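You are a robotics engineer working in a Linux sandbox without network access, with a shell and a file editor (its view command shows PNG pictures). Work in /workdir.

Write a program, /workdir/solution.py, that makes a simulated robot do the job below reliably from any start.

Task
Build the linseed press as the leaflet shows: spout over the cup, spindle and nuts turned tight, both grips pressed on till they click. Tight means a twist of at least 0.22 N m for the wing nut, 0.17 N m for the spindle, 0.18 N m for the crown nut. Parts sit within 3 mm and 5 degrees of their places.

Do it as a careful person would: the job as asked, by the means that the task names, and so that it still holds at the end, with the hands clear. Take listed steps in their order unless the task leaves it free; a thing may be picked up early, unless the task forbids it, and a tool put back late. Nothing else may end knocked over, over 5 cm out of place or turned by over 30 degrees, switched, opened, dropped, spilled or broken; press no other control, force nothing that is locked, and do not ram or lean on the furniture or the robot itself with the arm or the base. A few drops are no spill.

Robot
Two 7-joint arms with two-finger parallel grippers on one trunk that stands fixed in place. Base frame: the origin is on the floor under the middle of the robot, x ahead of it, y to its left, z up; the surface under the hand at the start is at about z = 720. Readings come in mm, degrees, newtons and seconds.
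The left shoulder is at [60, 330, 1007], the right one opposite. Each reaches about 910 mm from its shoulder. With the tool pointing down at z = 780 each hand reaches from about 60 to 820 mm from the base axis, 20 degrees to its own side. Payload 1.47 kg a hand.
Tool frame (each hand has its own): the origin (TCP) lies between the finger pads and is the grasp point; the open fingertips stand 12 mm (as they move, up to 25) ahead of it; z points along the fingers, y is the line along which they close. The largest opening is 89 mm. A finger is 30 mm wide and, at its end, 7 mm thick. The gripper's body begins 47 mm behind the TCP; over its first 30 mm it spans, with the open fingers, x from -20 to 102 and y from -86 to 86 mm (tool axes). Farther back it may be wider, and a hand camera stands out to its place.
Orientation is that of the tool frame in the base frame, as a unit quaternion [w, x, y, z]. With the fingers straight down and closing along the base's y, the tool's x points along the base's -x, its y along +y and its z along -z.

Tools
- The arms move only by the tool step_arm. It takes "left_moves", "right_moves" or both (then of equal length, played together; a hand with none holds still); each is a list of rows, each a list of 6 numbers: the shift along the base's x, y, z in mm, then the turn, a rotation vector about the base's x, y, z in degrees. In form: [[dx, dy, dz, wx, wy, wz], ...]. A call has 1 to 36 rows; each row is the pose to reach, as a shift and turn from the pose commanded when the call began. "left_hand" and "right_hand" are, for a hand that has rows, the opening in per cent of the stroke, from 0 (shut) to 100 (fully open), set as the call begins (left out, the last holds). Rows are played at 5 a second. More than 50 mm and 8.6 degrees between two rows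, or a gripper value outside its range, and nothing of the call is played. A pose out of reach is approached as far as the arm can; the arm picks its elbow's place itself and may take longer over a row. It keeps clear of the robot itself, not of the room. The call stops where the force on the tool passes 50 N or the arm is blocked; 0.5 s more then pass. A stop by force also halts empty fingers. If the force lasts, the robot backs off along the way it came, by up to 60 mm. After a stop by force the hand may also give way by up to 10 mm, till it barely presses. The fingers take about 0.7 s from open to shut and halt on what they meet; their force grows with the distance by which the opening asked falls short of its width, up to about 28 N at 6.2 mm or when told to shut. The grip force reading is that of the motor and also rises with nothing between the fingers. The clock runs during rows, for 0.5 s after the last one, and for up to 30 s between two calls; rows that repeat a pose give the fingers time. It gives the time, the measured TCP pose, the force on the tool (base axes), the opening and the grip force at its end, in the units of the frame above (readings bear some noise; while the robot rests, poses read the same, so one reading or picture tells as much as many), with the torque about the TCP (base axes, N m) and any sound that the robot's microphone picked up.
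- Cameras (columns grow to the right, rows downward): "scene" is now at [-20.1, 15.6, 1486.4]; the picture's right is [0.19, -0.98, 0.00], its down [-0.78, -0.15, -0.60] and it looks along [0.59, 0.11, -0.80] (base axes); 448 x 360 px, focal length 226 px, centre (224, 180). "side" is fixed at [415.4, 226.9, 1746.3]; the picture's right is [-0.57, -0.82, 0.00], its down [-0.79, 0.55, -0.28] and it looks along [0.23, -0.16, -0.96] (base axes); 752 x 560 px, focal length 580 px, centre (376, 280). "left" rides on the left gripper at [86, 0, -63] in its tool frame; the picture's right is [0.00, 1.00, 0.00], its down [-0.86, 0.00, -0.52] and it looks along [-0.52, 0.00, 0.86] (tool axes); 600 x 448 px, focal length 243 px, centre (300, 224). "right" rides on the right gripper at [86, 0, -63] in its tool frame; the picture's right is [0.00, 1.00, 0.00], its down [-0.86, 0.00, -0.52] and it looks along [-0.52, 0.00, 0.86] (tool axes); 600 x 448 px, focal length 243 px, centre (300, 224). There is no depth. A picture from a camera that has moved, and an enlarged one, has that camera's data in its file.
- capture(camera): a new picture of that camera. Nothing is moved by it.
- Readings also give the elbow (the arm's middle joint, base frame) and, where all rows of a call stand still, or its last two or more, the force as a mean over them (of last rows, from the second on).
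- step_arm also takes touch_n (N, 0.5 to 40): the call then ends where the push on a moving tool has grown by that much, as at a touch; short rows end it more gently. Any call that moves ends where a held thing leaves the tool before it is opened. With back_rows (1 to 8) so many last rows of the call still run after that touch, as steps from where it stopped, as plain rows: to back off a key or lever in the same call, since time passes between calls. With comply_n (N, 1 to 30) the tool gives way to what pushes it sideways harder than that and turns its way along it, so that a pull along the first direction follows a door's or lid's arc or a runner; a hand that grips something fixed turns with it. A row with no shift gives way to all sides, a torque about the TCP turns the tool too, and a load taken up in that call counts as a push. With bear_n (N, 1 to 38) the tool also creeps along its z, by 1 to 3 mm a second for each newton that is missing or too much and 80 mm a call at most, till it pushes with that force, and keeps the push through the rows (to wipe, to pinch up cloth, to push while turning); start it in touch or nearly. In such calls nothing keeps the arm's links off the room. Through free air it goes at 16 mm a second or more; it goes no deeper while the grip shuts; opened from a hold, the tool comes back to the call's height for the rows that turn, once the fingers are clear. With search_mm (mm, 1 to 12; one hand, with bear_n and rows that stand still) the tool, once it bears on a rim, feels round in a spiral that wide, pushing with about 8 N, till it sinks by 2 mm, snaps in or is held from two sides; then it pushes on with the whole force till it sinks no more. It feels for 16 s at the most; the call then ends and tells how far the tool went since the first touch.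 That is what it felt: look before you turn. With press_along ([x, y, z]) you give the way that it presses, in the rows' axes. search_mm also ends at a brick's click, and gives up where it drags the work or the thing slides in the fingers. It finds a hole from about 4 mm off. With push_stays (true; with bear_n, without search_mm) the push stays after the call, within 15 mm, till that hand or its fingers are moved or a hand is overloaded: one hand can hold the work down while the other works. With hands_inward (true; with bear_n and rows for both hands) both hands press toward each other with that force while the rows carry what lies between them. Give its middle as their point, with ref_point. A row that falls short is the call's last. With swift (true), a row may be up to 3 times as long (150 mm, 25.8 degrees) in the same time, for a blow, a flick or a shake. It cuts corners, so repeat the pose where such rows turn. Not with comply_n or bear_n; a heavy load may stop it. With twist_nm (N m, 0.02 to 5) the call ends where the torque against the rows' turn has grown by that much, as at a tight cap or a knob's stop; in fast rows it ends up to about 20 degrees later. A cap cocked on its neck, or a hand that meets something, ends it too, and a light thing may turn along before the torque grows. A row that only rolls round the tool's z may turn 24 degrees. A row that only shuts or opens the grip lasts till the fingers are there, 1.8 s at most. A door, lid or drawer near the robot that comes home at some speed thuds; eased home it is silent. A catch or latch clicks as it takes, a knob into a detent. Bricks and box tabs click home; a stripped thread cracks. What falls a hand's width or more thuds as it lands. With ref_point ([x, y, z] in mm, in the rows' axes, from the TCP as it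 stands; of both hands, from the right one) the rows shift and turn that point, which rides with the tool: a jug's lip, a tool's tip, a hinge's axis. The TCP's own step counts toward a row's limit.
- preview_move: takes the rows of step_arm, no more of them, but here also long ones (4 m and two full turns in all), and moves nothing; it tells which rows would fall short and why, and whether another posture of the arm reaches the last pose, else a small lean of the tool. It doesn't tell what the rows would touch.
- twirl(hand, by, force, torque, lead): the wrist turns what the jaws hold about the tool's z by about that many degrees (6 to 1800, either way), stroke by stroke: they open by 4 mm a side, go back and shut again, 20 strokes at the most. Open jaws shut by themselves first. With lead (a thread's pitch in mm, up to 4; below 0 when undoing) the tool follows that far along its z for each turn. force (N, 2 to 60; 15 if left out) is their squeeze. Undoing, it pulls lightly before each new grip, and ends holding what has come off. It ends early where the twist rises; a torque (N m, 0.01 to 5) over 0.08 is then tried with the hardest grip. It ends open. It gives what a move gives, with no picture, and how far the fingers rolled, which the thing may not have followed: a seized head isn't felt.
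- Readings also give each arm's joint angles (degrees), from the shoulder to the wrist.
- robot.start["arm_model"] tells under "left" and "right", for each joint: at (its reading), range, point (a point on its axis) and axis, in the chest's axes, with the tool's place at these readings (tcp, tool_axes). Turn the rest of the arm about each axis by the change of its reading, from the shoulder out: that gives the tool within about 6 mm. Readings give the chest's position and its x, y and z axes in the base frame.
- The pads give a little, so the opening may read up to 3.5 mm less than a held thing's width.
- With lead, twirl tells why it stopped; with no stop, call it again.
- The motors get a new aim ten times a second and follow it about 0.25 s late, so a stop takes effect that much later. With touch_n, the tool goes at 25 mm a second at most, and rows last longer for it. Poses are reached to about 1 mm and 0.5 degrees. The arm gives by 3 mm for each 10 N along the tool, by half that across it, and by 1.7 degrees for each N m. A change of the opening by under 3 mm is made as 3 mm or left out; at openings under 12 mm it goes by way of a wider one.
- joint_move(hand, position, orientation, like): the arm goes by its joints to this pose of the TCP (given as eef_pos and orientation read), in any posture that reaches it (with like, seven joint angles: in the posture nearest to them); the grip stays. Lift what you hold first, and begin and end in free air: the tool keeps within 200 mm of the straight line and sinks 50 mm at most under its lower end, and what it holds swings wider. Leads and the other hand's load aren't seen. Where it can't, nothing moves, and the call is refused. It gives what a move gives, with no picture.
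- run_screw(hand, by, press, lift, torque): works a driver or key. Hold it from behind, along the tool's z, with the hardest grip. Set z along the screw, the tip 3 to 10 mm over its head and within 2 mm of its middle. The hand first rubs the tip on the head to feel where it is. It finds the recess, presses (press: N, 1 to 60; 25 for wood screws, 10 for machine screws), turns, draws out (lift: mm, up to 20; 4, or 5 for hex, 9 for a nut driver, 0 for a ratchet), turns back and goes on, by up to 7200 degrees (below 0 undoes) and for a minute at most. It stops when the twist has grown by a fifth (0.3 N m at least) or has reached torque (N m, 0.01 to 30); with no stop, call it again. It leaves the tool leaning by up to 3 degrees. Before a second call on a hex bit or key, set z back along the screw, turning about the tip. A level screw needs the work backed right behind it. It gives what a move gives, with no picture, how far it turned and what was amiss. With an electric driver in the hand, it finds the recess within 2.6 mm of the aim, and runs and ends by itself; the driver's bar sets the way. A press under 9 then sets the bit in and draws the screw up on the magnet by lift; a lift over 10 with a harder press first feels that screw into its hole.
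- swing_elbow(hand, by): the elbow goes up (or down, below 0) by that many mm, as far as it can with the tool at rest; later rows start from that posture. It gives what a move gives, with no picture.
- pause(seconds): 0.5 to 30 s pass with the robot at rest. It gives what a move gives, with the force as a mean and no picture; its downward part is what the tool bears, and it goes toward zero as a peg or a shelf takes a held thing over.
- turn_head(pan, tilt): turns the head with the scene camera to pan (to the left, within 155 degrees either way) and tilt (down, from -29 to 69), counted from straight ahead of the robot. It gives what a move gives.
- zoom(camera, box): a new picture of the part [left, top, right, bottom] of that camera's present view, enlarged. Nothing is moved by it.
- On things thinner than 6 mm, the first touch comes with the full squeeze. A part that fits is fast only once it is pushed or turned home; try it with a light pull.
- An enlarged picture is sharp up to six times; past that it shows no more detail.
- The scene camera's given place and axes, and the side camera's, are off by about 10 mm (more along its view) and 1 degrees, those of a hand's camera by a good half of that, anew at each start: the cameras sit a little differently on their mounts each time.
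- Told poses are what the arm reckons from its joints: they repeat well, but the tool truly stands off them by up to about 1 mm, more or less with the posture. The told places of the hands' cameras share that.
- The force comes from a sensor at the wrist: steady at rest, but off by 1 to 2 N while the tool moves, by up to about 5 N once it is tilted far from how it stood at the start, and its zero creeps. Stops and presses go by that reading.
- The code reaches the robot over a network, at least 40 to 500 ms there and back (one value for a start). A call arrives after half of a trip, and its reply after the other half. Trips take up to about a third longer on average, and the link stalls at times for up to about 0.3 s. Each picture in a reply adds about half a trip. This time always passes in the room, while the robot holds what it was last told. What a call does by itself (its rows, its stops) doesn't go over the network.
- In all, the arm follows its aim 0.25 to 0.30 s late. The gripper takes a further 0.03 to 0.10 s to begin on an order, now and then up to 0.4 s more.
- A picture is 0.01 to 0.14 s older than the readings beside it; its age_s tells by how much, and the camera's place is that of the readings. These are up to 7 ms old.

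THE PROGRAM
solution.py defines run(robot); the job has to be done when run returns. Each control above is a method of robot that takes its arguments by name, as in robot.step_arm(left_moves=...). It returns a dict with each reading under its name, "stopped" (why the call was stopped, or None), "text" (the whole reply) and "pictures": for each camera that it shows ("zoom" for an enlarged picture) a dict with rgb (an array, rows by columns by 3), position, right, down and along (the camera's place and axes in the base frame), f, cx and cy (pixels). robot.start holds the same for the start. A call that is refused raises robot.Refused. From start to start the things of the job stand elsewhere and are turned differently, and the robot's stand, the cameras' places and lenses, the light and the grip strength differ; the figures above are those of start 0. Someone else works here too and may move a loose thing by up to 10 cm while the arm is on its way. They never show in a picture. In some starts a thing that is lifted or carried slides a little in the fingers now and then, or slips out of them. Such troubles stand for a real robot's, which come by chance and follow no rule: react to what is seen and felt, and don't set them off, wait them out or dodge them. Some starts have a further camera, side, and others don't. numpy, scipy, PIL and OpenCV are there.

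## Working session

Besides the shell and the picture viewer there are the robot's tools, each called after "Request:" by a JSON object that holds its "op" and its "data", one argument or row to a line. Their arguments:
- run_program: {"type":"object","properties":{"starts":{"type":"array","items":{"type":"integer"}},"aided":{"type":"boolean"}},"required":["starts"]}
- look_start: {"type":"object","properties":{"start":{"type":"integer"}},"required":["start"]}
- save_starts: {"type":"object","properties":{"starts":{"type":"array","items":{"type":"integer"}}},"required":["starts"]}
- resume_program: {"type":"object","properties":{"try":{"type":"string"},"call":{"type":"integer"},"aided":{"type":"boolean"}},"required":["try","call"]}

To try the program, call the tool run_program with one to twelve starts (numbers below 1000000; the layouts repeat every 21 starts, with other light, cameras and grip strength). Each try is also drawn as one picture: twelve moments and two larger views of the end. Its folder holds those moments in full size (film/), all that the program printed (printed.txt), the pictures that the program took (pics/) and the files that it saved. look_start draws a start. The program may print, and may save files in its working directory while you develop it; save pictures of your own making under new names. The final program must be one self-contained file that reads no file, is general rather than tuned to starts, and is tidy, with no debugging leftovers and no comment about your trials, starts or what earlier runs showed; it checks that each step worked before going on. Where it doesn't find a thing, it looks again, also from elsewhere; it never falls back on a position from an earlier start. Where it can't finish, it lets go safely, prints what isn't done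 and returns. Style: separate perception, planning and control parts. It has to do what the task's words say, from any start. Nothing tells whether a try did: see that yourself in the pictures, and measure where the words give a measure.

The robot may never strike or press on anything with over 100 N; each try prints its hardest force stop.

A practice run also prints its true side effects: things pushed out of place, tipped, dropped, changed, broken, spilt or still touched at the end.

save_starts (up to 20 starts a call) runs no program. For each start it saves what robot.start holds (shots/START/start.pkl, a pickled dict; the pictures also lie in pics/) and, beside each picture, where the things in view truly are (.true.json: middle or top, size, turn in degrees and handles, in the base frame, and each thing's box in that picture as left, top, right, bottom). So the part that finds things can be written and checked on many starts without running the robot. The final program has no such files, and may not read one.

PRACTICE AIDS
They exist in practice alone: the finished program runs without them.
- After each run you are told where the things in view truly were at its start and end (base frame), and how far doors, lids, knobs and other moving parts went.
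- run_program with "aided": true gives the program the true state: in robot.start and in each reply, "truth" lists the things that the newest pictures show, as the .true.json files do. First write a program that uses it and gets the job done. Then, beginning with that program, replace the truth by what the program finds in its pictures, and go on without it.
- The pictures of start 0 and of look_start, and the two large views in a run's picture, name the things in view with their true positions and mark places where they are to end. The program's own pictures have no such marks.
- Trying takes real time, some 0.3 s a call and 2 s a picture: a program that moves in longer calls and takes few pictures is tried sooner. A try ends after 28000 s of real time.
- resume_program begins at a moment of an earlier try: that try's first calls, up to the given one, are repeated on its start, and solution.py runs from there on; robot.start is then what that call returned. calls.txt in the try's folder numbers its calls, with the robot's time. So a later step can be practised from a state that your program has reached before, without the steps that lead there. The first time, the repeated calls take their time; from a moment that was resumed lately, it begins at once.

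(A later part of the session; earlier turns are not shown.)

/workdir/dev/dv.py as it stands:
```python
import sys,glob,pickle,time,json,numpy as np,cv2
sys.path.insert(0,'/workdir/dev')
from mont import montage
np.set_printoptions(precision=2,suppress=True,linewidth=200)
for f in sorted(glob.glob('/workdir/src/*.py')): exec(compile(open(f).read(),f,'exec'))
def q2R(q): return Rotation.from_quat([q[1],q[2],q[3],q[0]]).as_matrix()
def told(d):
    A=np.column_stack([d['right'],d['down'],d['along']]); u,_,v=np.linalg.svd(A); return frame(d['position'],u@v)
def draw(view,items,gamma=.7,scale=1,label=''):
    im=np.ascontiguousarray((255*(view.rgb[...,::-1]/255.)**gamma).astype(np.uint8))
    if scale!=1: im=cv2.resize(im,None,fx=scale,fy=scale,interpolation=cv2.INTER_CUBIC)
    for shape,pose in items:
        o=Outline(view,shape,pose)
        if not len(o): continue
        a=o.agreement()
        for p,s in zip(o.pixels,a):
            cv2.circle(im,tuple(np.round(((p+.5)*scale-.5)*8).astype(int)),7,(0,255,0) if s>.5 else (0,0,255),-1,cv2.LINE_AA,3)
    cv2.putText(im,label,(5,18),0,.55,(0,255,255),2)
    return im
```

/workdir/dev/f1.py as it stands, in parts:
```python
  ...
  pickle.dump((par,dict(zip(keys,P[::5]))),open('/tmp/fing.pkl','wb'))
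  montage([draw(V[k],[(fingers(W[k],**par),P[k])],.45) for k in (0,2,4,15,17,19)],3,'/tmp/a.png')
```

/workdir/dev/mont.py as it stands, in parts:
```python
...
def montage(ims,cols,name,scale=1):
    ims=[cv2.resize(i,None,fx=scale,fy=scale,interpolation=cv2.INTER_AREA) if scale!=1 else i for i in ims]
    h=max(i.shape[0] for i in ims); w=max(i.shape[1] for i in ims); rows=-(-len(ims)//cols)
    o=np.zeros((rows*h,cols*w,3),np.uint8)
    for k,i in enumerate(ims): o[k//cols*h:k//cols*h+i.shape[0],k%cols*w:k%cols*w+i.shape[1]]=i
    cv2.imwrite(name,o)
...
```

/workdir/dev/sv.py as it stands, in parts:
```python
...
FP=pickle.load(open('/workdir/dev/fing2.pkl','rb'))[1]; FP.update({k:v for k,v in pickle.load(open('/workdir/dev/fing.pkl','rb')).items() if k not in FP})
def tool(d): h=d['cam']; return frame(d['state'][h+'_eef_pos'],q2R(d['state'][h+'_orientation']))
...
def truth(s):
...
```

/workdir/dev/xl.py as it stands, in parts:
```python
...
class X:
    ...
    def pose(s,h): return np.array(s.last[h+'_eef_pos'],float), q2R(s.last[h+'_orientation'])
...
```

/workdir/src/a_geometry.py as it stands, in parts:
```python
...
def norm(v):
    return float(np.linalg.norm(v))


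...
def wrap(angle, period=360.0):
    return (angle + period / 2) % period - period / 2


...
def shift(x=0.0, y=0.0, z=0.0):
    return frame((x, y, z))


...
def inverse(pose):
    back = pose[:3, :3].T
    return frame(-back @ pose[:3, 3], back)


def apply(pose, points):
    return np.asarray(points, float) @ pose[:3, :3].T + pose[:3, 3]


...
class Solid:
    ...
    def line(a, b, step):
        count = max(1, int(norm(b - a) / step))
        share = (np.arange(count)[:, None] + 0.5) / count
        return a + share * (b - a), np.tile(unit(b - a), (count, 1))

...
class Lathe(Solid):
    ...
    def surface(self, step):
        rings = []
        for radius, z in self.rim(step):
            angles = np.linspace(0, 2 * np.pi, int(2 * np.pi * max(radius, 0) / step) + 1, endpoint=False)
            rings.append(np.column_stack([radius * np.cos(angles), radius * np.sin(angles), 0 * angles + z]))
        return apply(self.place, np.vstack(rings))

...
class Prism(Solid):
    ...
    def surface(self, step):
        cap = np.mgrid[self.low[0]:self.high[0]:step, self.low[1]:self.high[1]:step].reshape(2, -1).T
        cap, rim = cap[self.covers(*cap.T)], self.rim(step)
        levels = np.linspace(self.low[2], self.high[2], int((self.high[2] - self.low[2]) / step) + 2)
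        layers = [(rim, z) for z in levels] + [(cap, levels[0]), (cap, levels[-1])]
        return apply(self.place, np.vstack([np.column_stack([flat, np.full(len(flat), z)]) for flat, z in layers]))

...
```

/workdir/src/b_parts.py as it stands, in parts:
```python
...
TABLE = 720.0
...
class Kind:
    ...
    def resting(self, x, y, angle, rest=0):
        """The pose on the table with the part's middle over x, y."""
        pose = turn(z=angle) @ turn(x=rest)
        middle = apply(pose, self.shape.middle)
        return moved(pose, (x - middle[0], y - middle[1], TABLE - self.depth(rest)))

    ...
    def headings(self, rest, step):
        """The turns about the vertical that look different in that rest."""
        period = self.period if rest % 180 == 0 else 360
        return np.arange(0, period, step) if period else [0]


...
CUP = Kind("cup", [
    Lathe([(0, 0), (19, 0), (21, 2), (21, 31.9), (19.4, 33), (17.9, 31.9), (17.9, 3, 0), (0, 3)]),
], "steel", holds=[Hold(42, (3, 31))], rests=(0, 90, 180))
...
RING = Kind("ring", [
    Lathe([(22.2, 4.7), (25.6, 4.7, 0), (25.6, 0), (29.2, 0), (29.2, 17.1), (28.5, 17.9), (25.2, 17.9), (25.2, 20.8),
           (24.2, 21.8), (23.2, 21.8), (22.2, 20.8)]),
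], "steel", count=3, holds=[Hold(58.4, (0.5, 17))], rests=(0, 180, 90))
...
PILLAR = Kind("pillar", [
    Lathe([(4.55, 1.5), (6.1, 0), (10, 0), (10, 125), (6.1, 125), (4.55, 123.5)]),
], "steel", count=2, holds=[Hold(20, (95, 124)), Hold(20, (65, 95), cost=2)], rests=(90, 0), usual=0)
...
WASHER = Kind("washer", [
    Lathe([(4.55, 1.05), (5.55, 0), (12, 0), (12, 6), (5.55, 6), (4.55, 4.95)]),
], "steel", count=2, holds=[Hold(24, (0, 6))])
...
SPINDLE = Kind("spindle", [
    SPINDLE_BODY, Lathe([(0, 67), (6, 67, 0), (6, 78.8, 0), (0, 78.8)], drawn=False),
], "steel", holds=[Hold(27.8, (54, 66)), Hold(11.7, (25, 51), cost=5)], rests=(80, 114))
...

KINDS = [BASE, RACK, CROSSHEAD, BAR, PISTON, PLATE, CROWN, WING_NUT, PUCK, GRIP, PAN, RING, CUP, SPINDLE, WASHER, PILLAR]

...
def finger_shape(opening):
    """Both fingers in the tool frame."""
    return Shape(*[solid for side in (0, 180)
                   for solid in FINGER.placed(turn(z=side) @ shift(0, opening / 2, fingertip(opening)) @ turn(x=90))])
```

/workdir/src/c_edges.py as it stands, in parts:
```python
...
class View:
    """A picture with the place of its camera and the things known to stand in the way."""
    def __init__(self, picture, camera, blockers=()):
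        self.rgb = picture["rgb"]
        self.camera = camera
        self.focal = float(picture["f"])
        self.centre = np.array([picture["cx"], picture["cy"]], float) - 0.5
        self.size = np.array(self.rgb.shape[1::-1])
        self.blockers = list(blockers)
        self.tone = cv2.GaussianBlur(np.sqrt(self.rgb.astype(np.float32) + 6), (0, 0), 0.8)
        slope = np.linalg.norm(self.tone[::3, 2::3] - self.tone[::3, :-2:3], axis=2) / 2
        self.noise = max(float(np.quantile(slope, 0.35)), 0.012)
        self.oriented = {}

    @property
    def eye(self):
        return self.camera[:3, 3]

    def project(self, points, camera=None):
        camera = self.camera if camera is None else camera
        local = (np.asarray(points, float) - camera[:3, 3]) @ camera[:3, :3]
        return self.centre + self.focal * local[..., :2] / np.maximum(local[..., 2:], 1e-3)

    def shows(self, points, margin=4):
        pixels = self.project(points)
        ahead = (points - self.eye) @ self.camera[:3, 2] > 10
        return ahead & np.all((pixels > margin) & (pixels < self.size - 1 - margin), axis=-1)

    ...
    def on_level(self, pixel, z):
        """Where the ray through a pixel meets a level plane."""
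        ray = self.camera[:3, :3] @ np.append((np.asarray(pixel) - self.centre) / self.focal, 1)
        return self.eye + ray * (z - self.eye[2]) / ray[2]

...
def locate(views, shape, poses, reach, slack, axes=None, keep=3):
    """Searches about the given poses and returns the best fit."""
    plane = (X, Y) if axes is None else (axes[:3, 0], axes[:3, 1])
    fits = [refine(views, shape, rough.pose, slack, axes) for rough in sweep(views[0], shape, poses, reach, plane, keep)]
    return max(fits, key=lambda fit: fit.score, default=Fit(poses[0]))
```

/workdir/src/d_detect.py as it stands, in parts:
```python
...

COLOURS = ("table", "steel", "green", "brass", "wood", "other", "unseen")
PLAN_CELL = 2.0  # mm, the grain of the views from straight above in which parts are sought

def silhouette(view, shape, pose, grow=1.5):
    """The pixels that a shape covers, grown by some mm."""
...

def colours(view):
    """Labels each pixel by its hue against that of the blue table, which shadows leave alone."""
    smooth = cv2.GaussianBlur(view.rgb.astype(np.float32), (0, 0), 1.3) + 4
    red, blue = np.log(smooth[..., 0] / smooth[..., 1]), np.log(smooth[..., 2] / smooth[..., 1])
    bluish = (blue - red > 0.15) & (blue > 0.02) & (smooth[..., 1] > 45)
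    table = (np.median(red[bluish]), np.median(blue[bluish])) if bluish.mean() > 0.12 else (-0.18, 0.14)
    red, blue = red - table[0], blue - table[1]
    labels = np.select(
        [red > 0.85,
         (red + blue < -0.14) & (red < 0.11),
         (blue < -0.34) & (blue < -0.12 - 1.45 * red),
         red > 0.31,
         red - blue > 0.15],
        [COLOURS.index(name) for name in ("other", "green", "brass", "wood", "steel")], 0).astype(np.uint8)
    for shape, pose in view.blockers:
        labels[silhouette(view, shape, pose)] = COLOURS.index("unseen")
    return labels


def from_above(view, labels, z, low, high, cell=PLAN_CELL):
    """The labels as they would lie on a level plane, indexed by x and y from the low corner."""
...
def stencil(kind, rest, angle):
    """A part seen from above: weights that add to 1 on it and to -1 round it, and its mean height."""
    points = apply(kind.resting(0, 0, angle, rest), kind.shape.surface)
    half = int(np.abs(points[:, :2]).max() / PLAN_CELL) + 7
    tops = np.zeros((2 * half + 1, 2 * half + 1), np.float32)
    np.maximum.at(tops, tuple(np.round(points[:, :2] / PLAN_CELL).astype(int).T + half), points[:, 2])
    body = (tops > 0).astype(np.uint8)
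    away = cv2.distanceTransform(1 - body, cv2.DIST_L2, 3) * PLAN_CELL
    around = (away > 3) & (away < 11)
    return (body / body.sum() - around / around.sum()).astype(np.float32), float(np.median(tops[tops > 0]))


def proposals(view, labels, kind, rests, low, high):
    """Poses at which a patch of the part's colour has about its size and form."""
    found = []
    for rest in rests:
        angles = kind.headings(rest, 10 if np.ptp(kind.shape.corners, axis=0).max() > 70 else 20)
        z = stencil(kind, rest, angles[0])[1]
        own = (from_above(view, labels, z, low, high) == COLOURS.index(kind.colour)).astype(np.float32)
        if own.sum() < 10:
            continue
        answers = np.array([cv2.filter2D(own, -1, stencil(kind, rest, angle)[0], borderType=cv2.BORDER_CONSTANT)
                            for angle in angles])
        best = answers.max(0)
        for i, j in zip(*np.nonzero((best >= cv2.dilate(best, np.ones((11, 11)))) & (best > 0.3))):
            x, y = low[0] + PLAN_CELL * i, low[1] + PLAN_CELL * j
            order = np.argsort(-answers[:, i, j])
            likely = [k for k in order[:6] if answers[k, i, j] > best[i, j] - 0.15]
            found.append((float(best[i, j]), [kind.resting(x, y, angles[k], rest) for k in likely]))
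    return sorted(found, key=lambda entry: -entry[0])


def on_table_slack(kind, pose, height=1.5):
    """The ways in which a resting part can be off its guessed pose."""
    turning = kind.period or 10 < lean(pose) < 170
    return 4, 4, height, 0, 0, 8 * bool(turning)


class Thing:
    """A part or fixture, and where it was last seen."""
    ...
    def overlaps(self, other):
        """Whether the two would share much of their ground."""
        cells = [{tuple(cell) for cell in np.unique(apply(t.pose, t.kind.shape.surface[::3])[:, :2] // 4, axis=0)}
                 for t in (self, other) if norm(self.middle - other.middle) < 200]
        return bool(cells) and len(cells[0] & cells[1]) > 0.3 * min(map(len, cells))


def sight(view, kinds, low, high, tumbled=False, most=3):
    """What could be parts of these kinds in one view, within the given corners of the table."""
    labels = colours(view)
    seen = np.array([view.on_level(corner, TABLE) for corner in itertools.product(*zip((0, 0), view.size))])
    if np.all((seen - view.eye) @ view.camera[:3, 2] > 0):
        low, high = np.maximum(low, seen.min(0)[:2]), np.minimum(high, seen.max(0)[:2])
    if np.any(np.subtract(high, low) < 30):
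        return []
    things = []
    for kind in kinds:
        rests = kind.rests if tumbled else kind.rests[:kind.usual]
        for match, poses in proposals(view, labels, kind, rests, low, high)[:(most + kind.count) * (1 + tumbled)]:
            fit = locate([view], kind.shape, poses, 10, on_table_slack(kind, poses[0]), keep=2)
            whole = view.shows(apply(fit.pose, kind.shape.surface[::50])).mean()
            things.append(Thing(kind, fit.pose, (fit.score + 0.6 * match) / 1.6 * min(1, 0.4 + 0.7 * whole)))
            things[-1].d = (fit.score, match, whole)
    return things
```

```bash
cd /workdir; python - <<'E'
s=open('src/c_edges.py').read()
s=s.replace("""        self.tone = cv2.GaussianBlur(np.sqrt(self.rgb.astype(np.float32) + 6), (0, 0), 0.8)
        slope = np.linalg.norm(self.tone[::3, 2::3] - self.tone[::3, :-2:3], axis=2) / 2
        self.noise = max(float(np.quantile(slope, 0.35)), 0.012)
        self.oriented = {}
""","""        self.tone = cv2.GaussianBlur(np.sqrt(self.rgb.astype(np.float32) + 6), (0, 0), 0.8)
        slope = np.linalg.norm(self.tone[::3, 2::3] - self.tone[::3, :-2:3], axis=2) / 2
        self.noise = max(float(np.quantile(slope, 0.35)), 0.012)
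        self.oriented = {}

    def around(self, points, margin):
        \"\"\"The piece of this view that shows the points, with a margin in pixels.\"\"\"
        pixels = self.project(points)
        low = np.clip(pixels.min(0) - margin, 0, self.size - 16).astype(int)
        high = np.clip(pixels.max(0) + margin, low + 16, self.size).astype(int)
        piece = copy.copy(self)
        piece.rgb, piece.tone = (np.array(image[low[1]:high[1], low[0]:high[0]]) for image in (self.rgb, self.tone))
        piece.centre, piece.size, piece.oriented = self.centre - low, high - low, {}
        return piece
""")
open('src/c_edges.py','w').write(s)
s=open('src/d_detect.py').read()
s=s.replace('''def colours(view):''','''def stitched(tiles):
    """One picture from rows of equally enlarged pictures that adjoin, with their exposure evened out."""
    def gain(a, b):
        return np.median((a + 1.0) / (b + 1.0), axis=0)

    def joined(pieces, axis):
        for k in range(1, len(pieces)):
            pieces[k] = pieces[k] * gain(pieces[k - 1].take(-1, axis), pieces[k].take(0, axis)).astype(np.float32)
        return np.concatenate(pieces, axis)

    rgb = joined([joined([tile["rgb"].astype(np.float32) for tile in row], 1) for row in tiles], 0)
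    return dict(tiles[0][0], rgb=np.clip(rgb, 0, 255).astype(np.uint8))


def colours(view):''')
s=s.replace('''    """A part seen from above: weights that add to 1 on it and to -1 round it, and its mean height."""''','''    """A part seen from above: weights that add up to 1 on it, the same round it, and its usual height."""''')
s=s.replace('''    return (body / body.sum() - around / around.sum()).astype(np.float32), float(np.median(tops[tops > 0]))''','''    return *((mask / mask.sum()).astype(np.float32) for mask in (body, around)), float(np.median(tops[tops > 0]))''')
a=s.index("def proposals"); b=s.index("def on_table_slack")
s=s[:a]+'''def proposals(view, labels, kind, rests, low, high):
    """Poses at which a patch of the part's colour, with bare table round it, has about its size and form."""
    found = []
    for rest in rests:
        angles = kind.headings(rest, 10 if np.ptp(kind.shape.corners, axis=0).max() > 70 else 20)
        plan = from_above(view, labels, stencil(kind, rest, angles[0])[2], low, high)
        own = (plan == COLOURS.index(kind.colour)).astype(np.float32)
        crowd = 0.4 * own + 0.6 * (plan != COLOURS.index("table")).astype(np.float32)
        answers = np.array([cv2.filter2D(own, -1, body, borderType=cv2.BORDER_CONSTANT) - cv2.filter2D(crowd, -1, around)
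                            for body, around, _ in (stencil(kind, rest, angle) for angle in angles)])
        best = answers.max(0)
        for i, j in zip(*np.nonzero((best >= cv2.dilate(best, np.ones((13, 13)))) & (best > 0.22))):
            x, y = low[0] + PLAN_CELL * i, low[1] + PLAN_CELL * j
            likely = [k for k in np.argsort(-answers[:, i, j])[:6] if answers[k, i, j] > best[i, j] - 0.15]
            found.append((float(best[i, j]), [kind.resting(x, y, angles[k], rest) for k in likely]))
    return sorted(found, key=lambda entry: -entry[0])


'''+s[b:]
s=s.replace('''            fit = locate([view], kind.shape, poses, 10, on_table_slack(kind, poses[0]), keep=2)''','''            piece = view.around(np.vstack([apply(pose, kind.shape.corners) for pose in poses]), 30)
            fit = locate([piece], kind.shape, poses, 12, on_table_slack(kind, poses[0]), keep=2)''')
s+='''

def choose(candidates, wanted, taken=()):
    """The likeliest candidates that leave each other room, as many of each kind as are wanted.

    A candidate counts for more where several views agree on it.
    """
    def support(thing):
        scores = sorted((other.score for other in candidates if other.kind is thing.kind
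                         and norm(other.middle - thing.middle) < 5 and other is not thing), reverse=True)
        return thing.score + 0.15 * min(sum(scores[:1]), thing.score)

    chosen = []
    for thing in sorted(candidates, key=support, reverse=True):
        if (thing.score > 0.4 and sum(other.kind is thing.kind for other in chosen) < wanted.get(thing.kind, 0)
                and not any(thing.overlaps(other) for other in (*taken, *chosen))):
            chosen.append(thing)
    return chosen
'''
open('src/d_detect.py','w').write(s)
s=open('dev/sv.py').read()
s+='''
def stations(s):
    L=pickle.load(open(f'/workdir/runs/011_start{s}/log.pkl','rb'))
    for tag in dict.fromkeys(d['tag'] for d in L if d['tag'][:4]=='tile'):
        t=[d for d in L if d['tag']==tag]; d=stitched([[t[0],t[2]],[t[1],t[3]]])
        yield View(d,tool(d)@shift(0,0,.4)@inverse(FP[s,d['cam']])@CAMERA_MOUNT,[(finger_shape(88.8),tool(d))])
def plan_view(views,low=(200,-600),high=(1000,600),cell=1.4,z=730):
    acc=0;w=0
    for v in views:
        im=from_above(v,(255*(v.rgb[...,::-1]/255.)**.7).astype(np.uint8),z,low,high,cell).astype(float); m=from_above(v,np.ones(v.size[::-1],np.uint8),z,low,high,cell)==1
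        g=np.mgrid[0:im.shape[0],0:im.shape[1]]*cell; ww=m*np.exp(-((g[0]+low[0]-v.eye[0]-30)**2+(g[1]+low[1]-v.eye[1])**2)/4000.)+1e-60*m
        acc=acc+im*ww[...,None]; w=w+ww
    im=np.ascontiguousarray((acc/np.maximum(w,1e-200)[...,None]).astype(np.uint8)[::-1,::-1]); 
    return im,lambda p:(int(im.shape[1]-(p[1]-low[1])/cell),int(im.shape[0]-(p[0]-low[0])/cell))
'''
open('dev/sv.py','w').write(s)
E
cat > /tmp/a.py <<'E'
exec(open('/workdir/dev/sv.py').read())
ims=[]
for s in (0,1,2,3,4,5,6,11,12):
    t0=time.time(); c=[]; V=list(stations(s))
    for v in V: c+=sight(v,KINDS[:-1],(150,-650),(1050,650),most=2)
    ch=choose(c,{k:k.count for k in KINDS}); tr=truth(s); line=[]
    for k in KINDS[:-1]:
        cs=sorted([t for t in c if t.kind is k and not any(t.overlaps(u) for u in ch)],key=lambda t:-t.score)
        o=''
        for t in [t for t in ch if t.kind is k]:
            m=min([(norm((t.middle-apply(p,k.shape.middle))[:2]),abs(wrap(yaw(t.pose)-yaw(p),k.period)) if k.period else 0) for kk,p in tr if kk is k],default=(-1,0))
            o+=f" {t.score*100:.0f}"+('' if m[0]<0 else '*' if m[0]<3 and m[1]<5 else '~' if m[0]<15 else 'x')
        line.append(k.name[:5]+o+(f'({cs[0].score*100:.0f})' if cs else ''))
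    print(s,round(time.time()-t0),len(c),len(ch),'|'.join(line))
    im,px=plan_view(V)
    for t in ch: cv2.putText(im,t.kind.name[:5],(px(t.middle)[0]+6,px(t.middle)[1]-8),0,.4,(0,0,255)); cv2.circle(im,px(t.middle),2,(0,0,255),-1); cv2.line(im,px(t.middle),px(t.pose[:3,3]),(0,255,255))
    ims.append(im)
montage([ims[k] for k in (1,3,4,5,6,8)],2,'/tmp/a.png')
E
python /tmp/a.py
```

```text
0 17 170 20 base 85*|rack 79(52)|cross 77*|bar 80*|pisto 84*|plate 94*|crown 94|wing  86x 85*|puck 84*|grip 83 81(51)|pan 87*(41)|ring 71* 76* 75*(31)|cup 65*(50)|spind 54(52)|washe 90* 81*(59)
1 18 157 19 base 86*|rack 75(48)|cross 85*|bar 82*|pisto 84*|plate 93*|crown 90|wing  79x|puck 84*|grip 89 86|pan 91*(39)|ring 79* 78* 77*(32)|cup 83*(45)|spind 66(50)|washe 87* 87*(60)
2 17 165 19 base 85*|rack 84(54)|cross 81*|bar 83*|pisto 88*|plate 92*|crown 93|wing  83*|puck 84*(39)|grip 90 89|pan 92*(39)|ring 77* 80* 69*(28)|cup 60x(57)|spind 64(52)|washe 87* 88*(63)
3 15 154 19 base 78*|rack 86(39)|cross 80*|bar 81*|pisto 85*|plate 92*|crown 87|wing  82x|puck 79*(37)|grip 82 78(44)|pan 90*(40)|ring 80* 75~ 73*(31)|cup 80*(45)|spind 57(50)|washe 87* 86*(57)
4 16 166 20 base 86*|rack 74(49)|cross 79*|bar 78*|pisto 82*|plate 87*|crown 91|wing  79x 64*|puck 79*(30)|grip 85 80(42)|pan 85*(41)|ring 80* 79* 75*(33)|cup 81*(50)|spind 71(50)|washe 88* 87*(55)
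5 15 164 20 base 87*|rack 85(52)|cross 90*|bar 80*|pisto 86*|plate 90*|crown 95|wing  85x 75*|puck 88*(31)|grip 84 81(54)|pan 87*(39)|ring 81* 80* 75*(32)|cup 82*(45)|spind 68(48)|washe 86* 82*(59)
6 14 163 20 base 80*|rack 81(53)|cross 88*|bar 83*|pisto 87*|plate 83*|crown 89|wing  85* 82x|puck 87*(38)|grip 82 78(43)|pan 82*(42)|ring 76* 76* 75*(32)|cup 79*(51)|spind 55(48)|washe 87* 87*(58)
11 14 163 20 base 81*|rack 84(47)|cross 76*|bar 81*|pisto 89*|plate 89*|crown 87|wing  82x 87*|puck 87*(40)|grip 86 85(42)|pan 86*(41)|ring 77* 81* 79*(33)|cup 84*(52)|spind 62(55)|washe 89* 88*(53)
12 15 162 20 base 81*|rack 86|cross 85*|bar 83*|pisto 85*|plate 84*(36)|crown 88(46)|wing  84* 82x(51)|puck 80*(30)|grip 84 79(46)|pan 86*(40)|ring 74* 77* 74*(34)|cup 79*(54)|spind 62(57)|washe 88* 86*(54)
```

View /tmp/a.png

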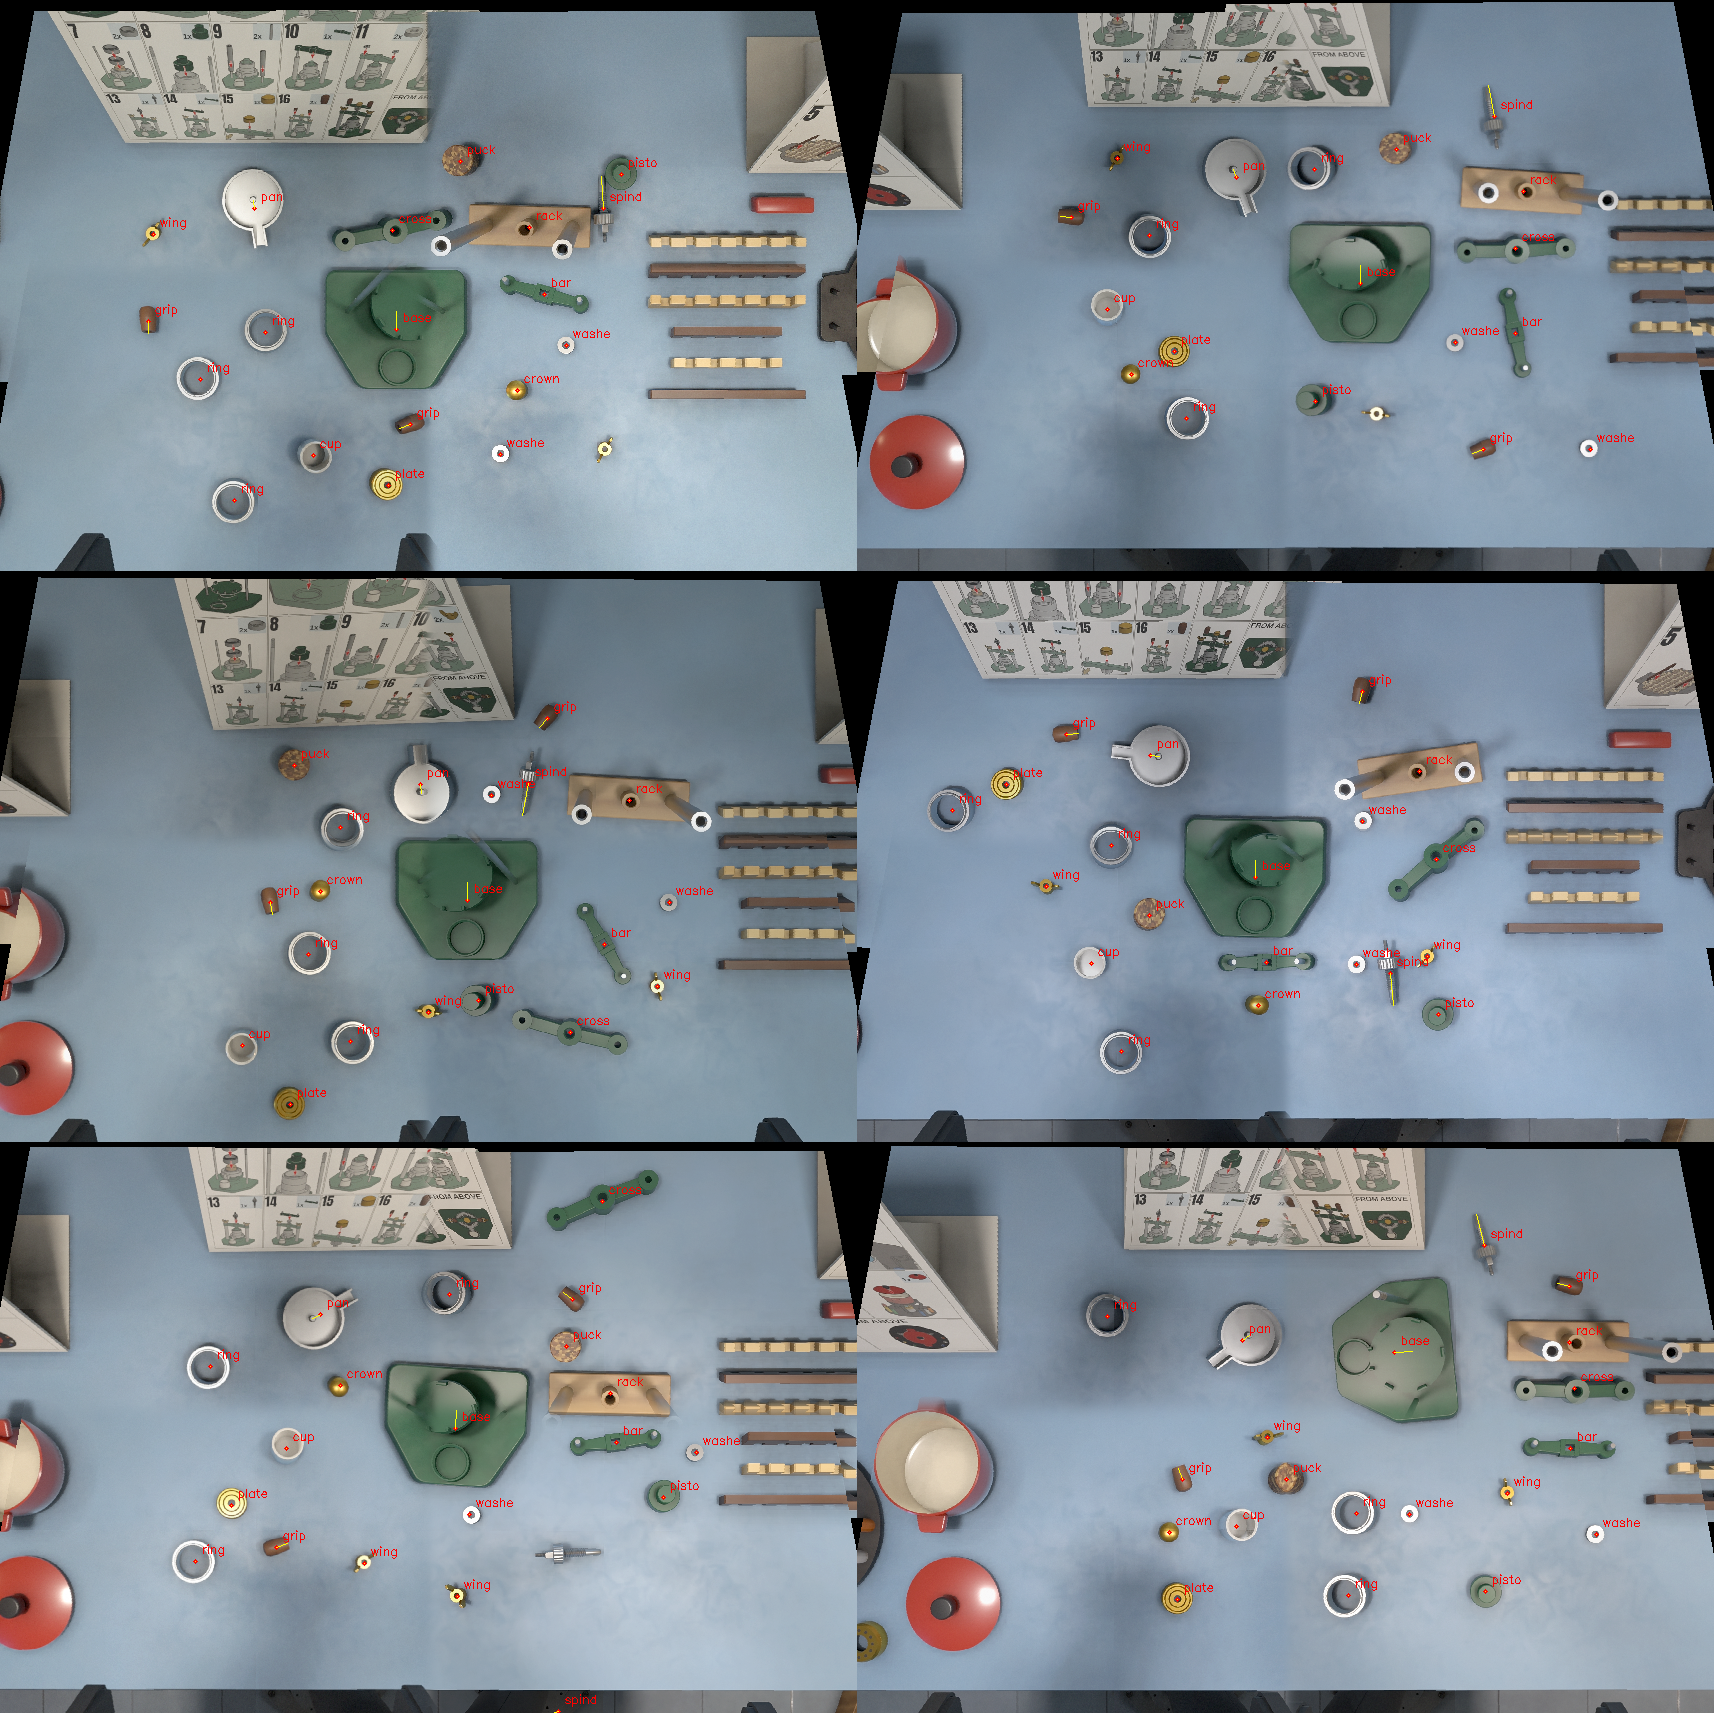

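```bash
cd /workdir; python - <<'E'
s=open('src/d_detect.py').read()
s=s.replace('"other", "unseen")','"other", "glare", "unseen")')
s=s.replace('''        [red > 0.85,
''','''        [red > 0.85,
''')
s=s.replace('''         red - blue > 0.15],
        [COLOURS.index(name) for name in ("other", "green", "brass", "wood", "steel")], 0).astype(np.uint8)''','''         (red - blue > 0.13) & (smooth[..., 0] > 235),
         red - blue > 0.13],
        [COLOURS.index(name) for name in ("other", "green", "brass", "wood", "glare", "steel")], 0).astype(np.uint8)''')
s=s.replace('''        own = (plan == COLOURS.index(kind.colour)).astype(np.float32)
        crowd = 0.4 * own + 0.6 * (plan != COLOURS.index("table")).astype(np.float32)
''','''        own = np.array([LIKENESS.get((kind.colour, name), kind.colour == name) for name in COLOURS], np.float32)[plan]
        crowd = 0.5 * own + np.array([name not in ("table", "unseen") for name in COLOURS], np.float32)[plan]
''')
s=s.replace('''PLAN_CELL = 2.0''','''LIKENESS = {("steel", "glare"): 1, ("brass", "glare"): 0.9, ("brass", "steel"): 0.25, ("brass", "wood"): 0.4,
            ("green", "steel"): 0.2, ("wood", "brass"): 0.4}
PLAN_CELL = 2.0''')
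a=s.index("def sight"); b=s.index("def choose")
s=s[:a]+'''def sight(view, labels, kinds, low, high, tumbled=False):
    """What could be parts of these kinds in one view, within the given corners of the table."""
    seen = np.array([view.on_level(corner, TABLE) for corner in itertools.product(*zip((0, 0), view.size))])
    if np.all((seen - view.eye) @ view.camera[:3, 2] > 0):
        low, high = np.maximum(low, seen.min(0)[:2]), np.minimum(high, seen.max(0)[:2])
    if np.any(np.subtract(high, low) < 30):
        return []
    labels = labels.copy()
    things = []
    for kind in kinds:
        rests = kind.rests if tumbled else kind.rests[:kind.usual]
        certain = 0
        for match, poses in proposals(view, labels, kind, rests, low, high)[:(2 + kind.count) * (1 + tumbled)]:
            piece = view.around(np.vstack([apply(pose, kind.shape.corners) for pose in poses]), 30)
            fit = locate([piece], kind.shape, poses, 12, on_table_slack(kind, poses[0]), keep=2)
            whole = view.shows(apply(fit.pose, kind.shape.surface[::50])).mean()
            things.append(Thing(kind, fit.pose, (fit.score + 0.5 * match) / 1.5 * min(1, 0.4 + 0.7 * whole)))
            things[-1].d = (fit.score, match, whole)
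            if things[-1].score > 0.7:
                labels[silhouette(view, kind.shape, fit.pose, 2.5)] = COLOURS.index("unseen")
                certain += 1
            if certain == kind.count and not tumbled:
                break
    return things


'''+s[b:]
s=s.replace("best > 0.22","best > 0.18")
open('src/d_detect.py','w').write(s)
s=open('src/b_parts.py').read()
s=s.replace("PAN, RING, CUP, SPINDLE, WASHER, PILLAR]","PAN, RING, CUP, WASHER, SPINDLE, PILLAR]")
open('src/b_parts.py','w').write(s)
E
sed -i 's/sight(v,KINDS\[:-1\],(150,-650),(1050,650),most=2)/sight(v,colours(v),KINDS[:-1],(150,-650),(1050,650))/; s/^    im,px=plan_view(V)/    print("   ",[(np.round(t.middle[:2]).tolist(),np.round(t.d[:2],2).tolist()) for t in sorted(c,key=lambda t:-t.score) if t.kind is SPINDLE][:4]); continue/; /^montage/d' /tmp/a.py; python -m cProfile -s tottime /tmp/a.py | head -42 | cut -c1-260
```

```text
0 15 125 20 base 87*|rack 73(48)|cross 83*(31)|bar 83*(31)|pisto 84*|plate 95*|crown 95|wing  88x 85*|puck 82*(31)|grip 81 81(50)|pan 86*(42)|ring 72* 77* 75*(21)|cup 63*(44)|washe 90* 79*(50)|spind 70(48)
    [([488.0, -186.0], [0.8, 0.51]), ([196.0, -82.0], [0.45, 0.54]), ([212.0, 190.0], [0.46, 0.49]), ([483.0, 424.0], [0.54, 0.42])]
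1 13 127 20 base 84*|rack 72(49)|cross 84*(23)|bar 81*|pisto 81*(30)|plate 93*|crown 88(51)|wing  81x 79*(39)|puck 82*|grip 89 85(48)|pan 89*(40)|ring 80* 73* 72*(22)|cup 81*(34)|washe 89* 87*(55)|spind 73(47)
    [([707.0, -245.0], [0.73, 0.72]), ([177.0, 368.0], [0.49, 0.42]), ([173.0, -104.0], [0.48, 0.42]), ([563.0, -552.0], [0.47, 0.65])]
2 14 122 20 base 86*|rack 83(51)|cross 79*|bar 83*|pisto 87*(47)|plate 93*(40)|crown 94|wing  84* 72x(34)|puck 81*|grip 90 88(42)|pan 91*(37)|ring 78* 74* 65*|cup 52x(56)|washe 89* 88*(58)|spind 66(51)
    [([903.0, -134.0], [0.71, 0.55]), ([845.0, 553.0], [0.5, 0.53]), ([691.0, -115.0], [0.48, 0.51]), ([682.0, -86.0], [0.47, 0.51])]
3 15 115 20 base 84*|rack 85(35)|cross 78*|bar 81*|pisto 84*|plate 93*|crown 90|wing  84x 66*|puck 78*|grip 82 77(50)|pan 90*(38)|ring 78* 75~ 69*|cup 79*(38)|washe 89* 86*(48)|spind 58(46)
    [([836.0, -293.0], [0.58, 0.58]), ([836.0, -293.0], [0.58, 0.58]), ([809.0, -289.0], [0.53, 0.45]), ([186.0, 268.0], [0.52, 0.35])]
4 16 129 20 base 85*|rack 72(45)|cross 79*|bar 78*|pisto 80*|plate 88*(24)|crown 92|wing  81x 73*(51)|puck 78*(31)|grip 81 80(52)|pan 83*|ring 79* 74~ 68*(15)|cup 80*(43)|washe 88* 87*(50)|spind 72(50)
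    [([702.0, -140.0], [0.78, 0.6]), ([173.0, -393.0], [0.44, 0.61]), ([175.0, 405.0], [0.51, 0.68]), ([887.0, -547.0], [0.38, 0.6])]
5 15 119 20 base 86*|rack 84(46)|cross 89*|bar 80*|pisto 86*|plate 90*(25)|crown 96(54)|wing  87x 78*(31)|puck 88*(29)|grip 84 81(52)|pan 89*(40)|ring 78* 75* 80*(22)|cup 80*(36)|washe 86* 83*(29)|spind 71(46)
    [([436.0, -147.0], [0.8, 0.53]), ([604.0, -540.0], [0.36, 0.67]), ([691.0, -71.0], [0.4, 0.52]), ([567.0, -611.0], [0.43, 0.4])]
6 14 116 20 base 83*|rack 86|cross 87*|bar 82*|pisto 87*|plate 86*(30)|crown 91(59)|wing  85* 84x(37)|puck 87*(31)|grip 82 78(51)|pan 80*(40)|ring 76* 72* 72*|cup 77*(44)|washe 88* 87*(60)|spind 67(46)
    [([423.0, -197.0], [0.78, 0.45]), ([423.0, -197.0], [0.78, 0.45]), ([213.0, 193.0], [0.46, 0.44]), ([933.0, -539.0], [0.38, 0.6])]
11 13 111 20 base 83*|rack 83(42)|cross 78*|bar 81*|pisto 89*|plate 90*|crown 89(54)|wing  83x 89*(40)|puck 87*|grip 87 85(27)|pan 86*(42)|ring 78* 77* 75*|cup 83*(48)|washe 90* 88*(45)|spind 63(50)
    [([838.0, -284.0], [0.65, 0.59]), ([227.0, 56.0], [0.51, 0.48]), ([928.0, -536.0], [0.4, 0.6]), ([200.0, 46.0], [0.46, 0.46])]
12 15 120 20 base 81*|rack 85|cross 83*|bar 83*|pisto 83*|plate 85*|crown 91(41)|wing  86* 84x(45)|puck 78*|grip 84 50(47)|pan 85*(39)|ring 74* 78* 75*|cup 77*(34)|washe 89* 86*(49)|spind 63(49)
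    [([855.0, -279.0], [0.66, 0.55]), ([714.0, -520.0], [0.45, 0.58]), ([204.0, 178.0], [0.48, 0.47]), ([421.0, 582.0], [0.38, 0.65])]
         31278088 function calls (31243804 primitive calls) in 130.419 seconds

   Ordered by: internal time

   ncalls  tottime  percall  cumtime  percall filename:lineno(function)
    15408   65.852    0.004   65.852    0.004 {filter2D}
     6034    9.135    0.002    9.135    0.002 {method 'sort' of 'numpy.ndarray' objects}
   657930    8.083    0.000    8.083    0.000 {method 'reduce' of 'numpy.ufunc' objects}
     2631    3.849    0.001    9.585    0.004 c_edges.py:130(votes)
    10695    2.918    0.000    7.991    0.001 c_edges.py:105(search)
     2631    2.819    0.001    5.297    0.002 c_edges.py:67(edge_maps)
    87000    2.289    0.000    6.111    0.000 a_geometry.py:144(hides)
   571831    2.003    0.000    2.178    0.000 a_geometry.py:72(apply)
    15340    1.709    0.000   11.840    0.001 d_detect.py:116(overlaps)
   368396    1.486    0.000    1.486    0.000 {Rodrigues}
    10695    1.098    0.000    1.098    0.000 {remap}
    85617    1.088    0.000    1.101    0.000 c_edges.py:36(project)
     2139    1.083    0.001   24.085    0.011 c_edges.py:145(adjust)
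   407403    1.032    0.000    2.219    0.000 _linalg.py:2623(norm)
   126434    1.014    0.000    3.359    0.000 a_geometry.py:158(line)
     8922    0.885    0.000    3.190    0.000 a_geometry.py:196(local_edges)
    12205    0.859    0.000    0.859    0.000 {dilate}
      540    0.803    0.001   72.376    0.134 d_detect.py:82(proposals)
   619400    0.801    0.000    1.091    0.000 _twodim_base_impl.py:176(eye)
```

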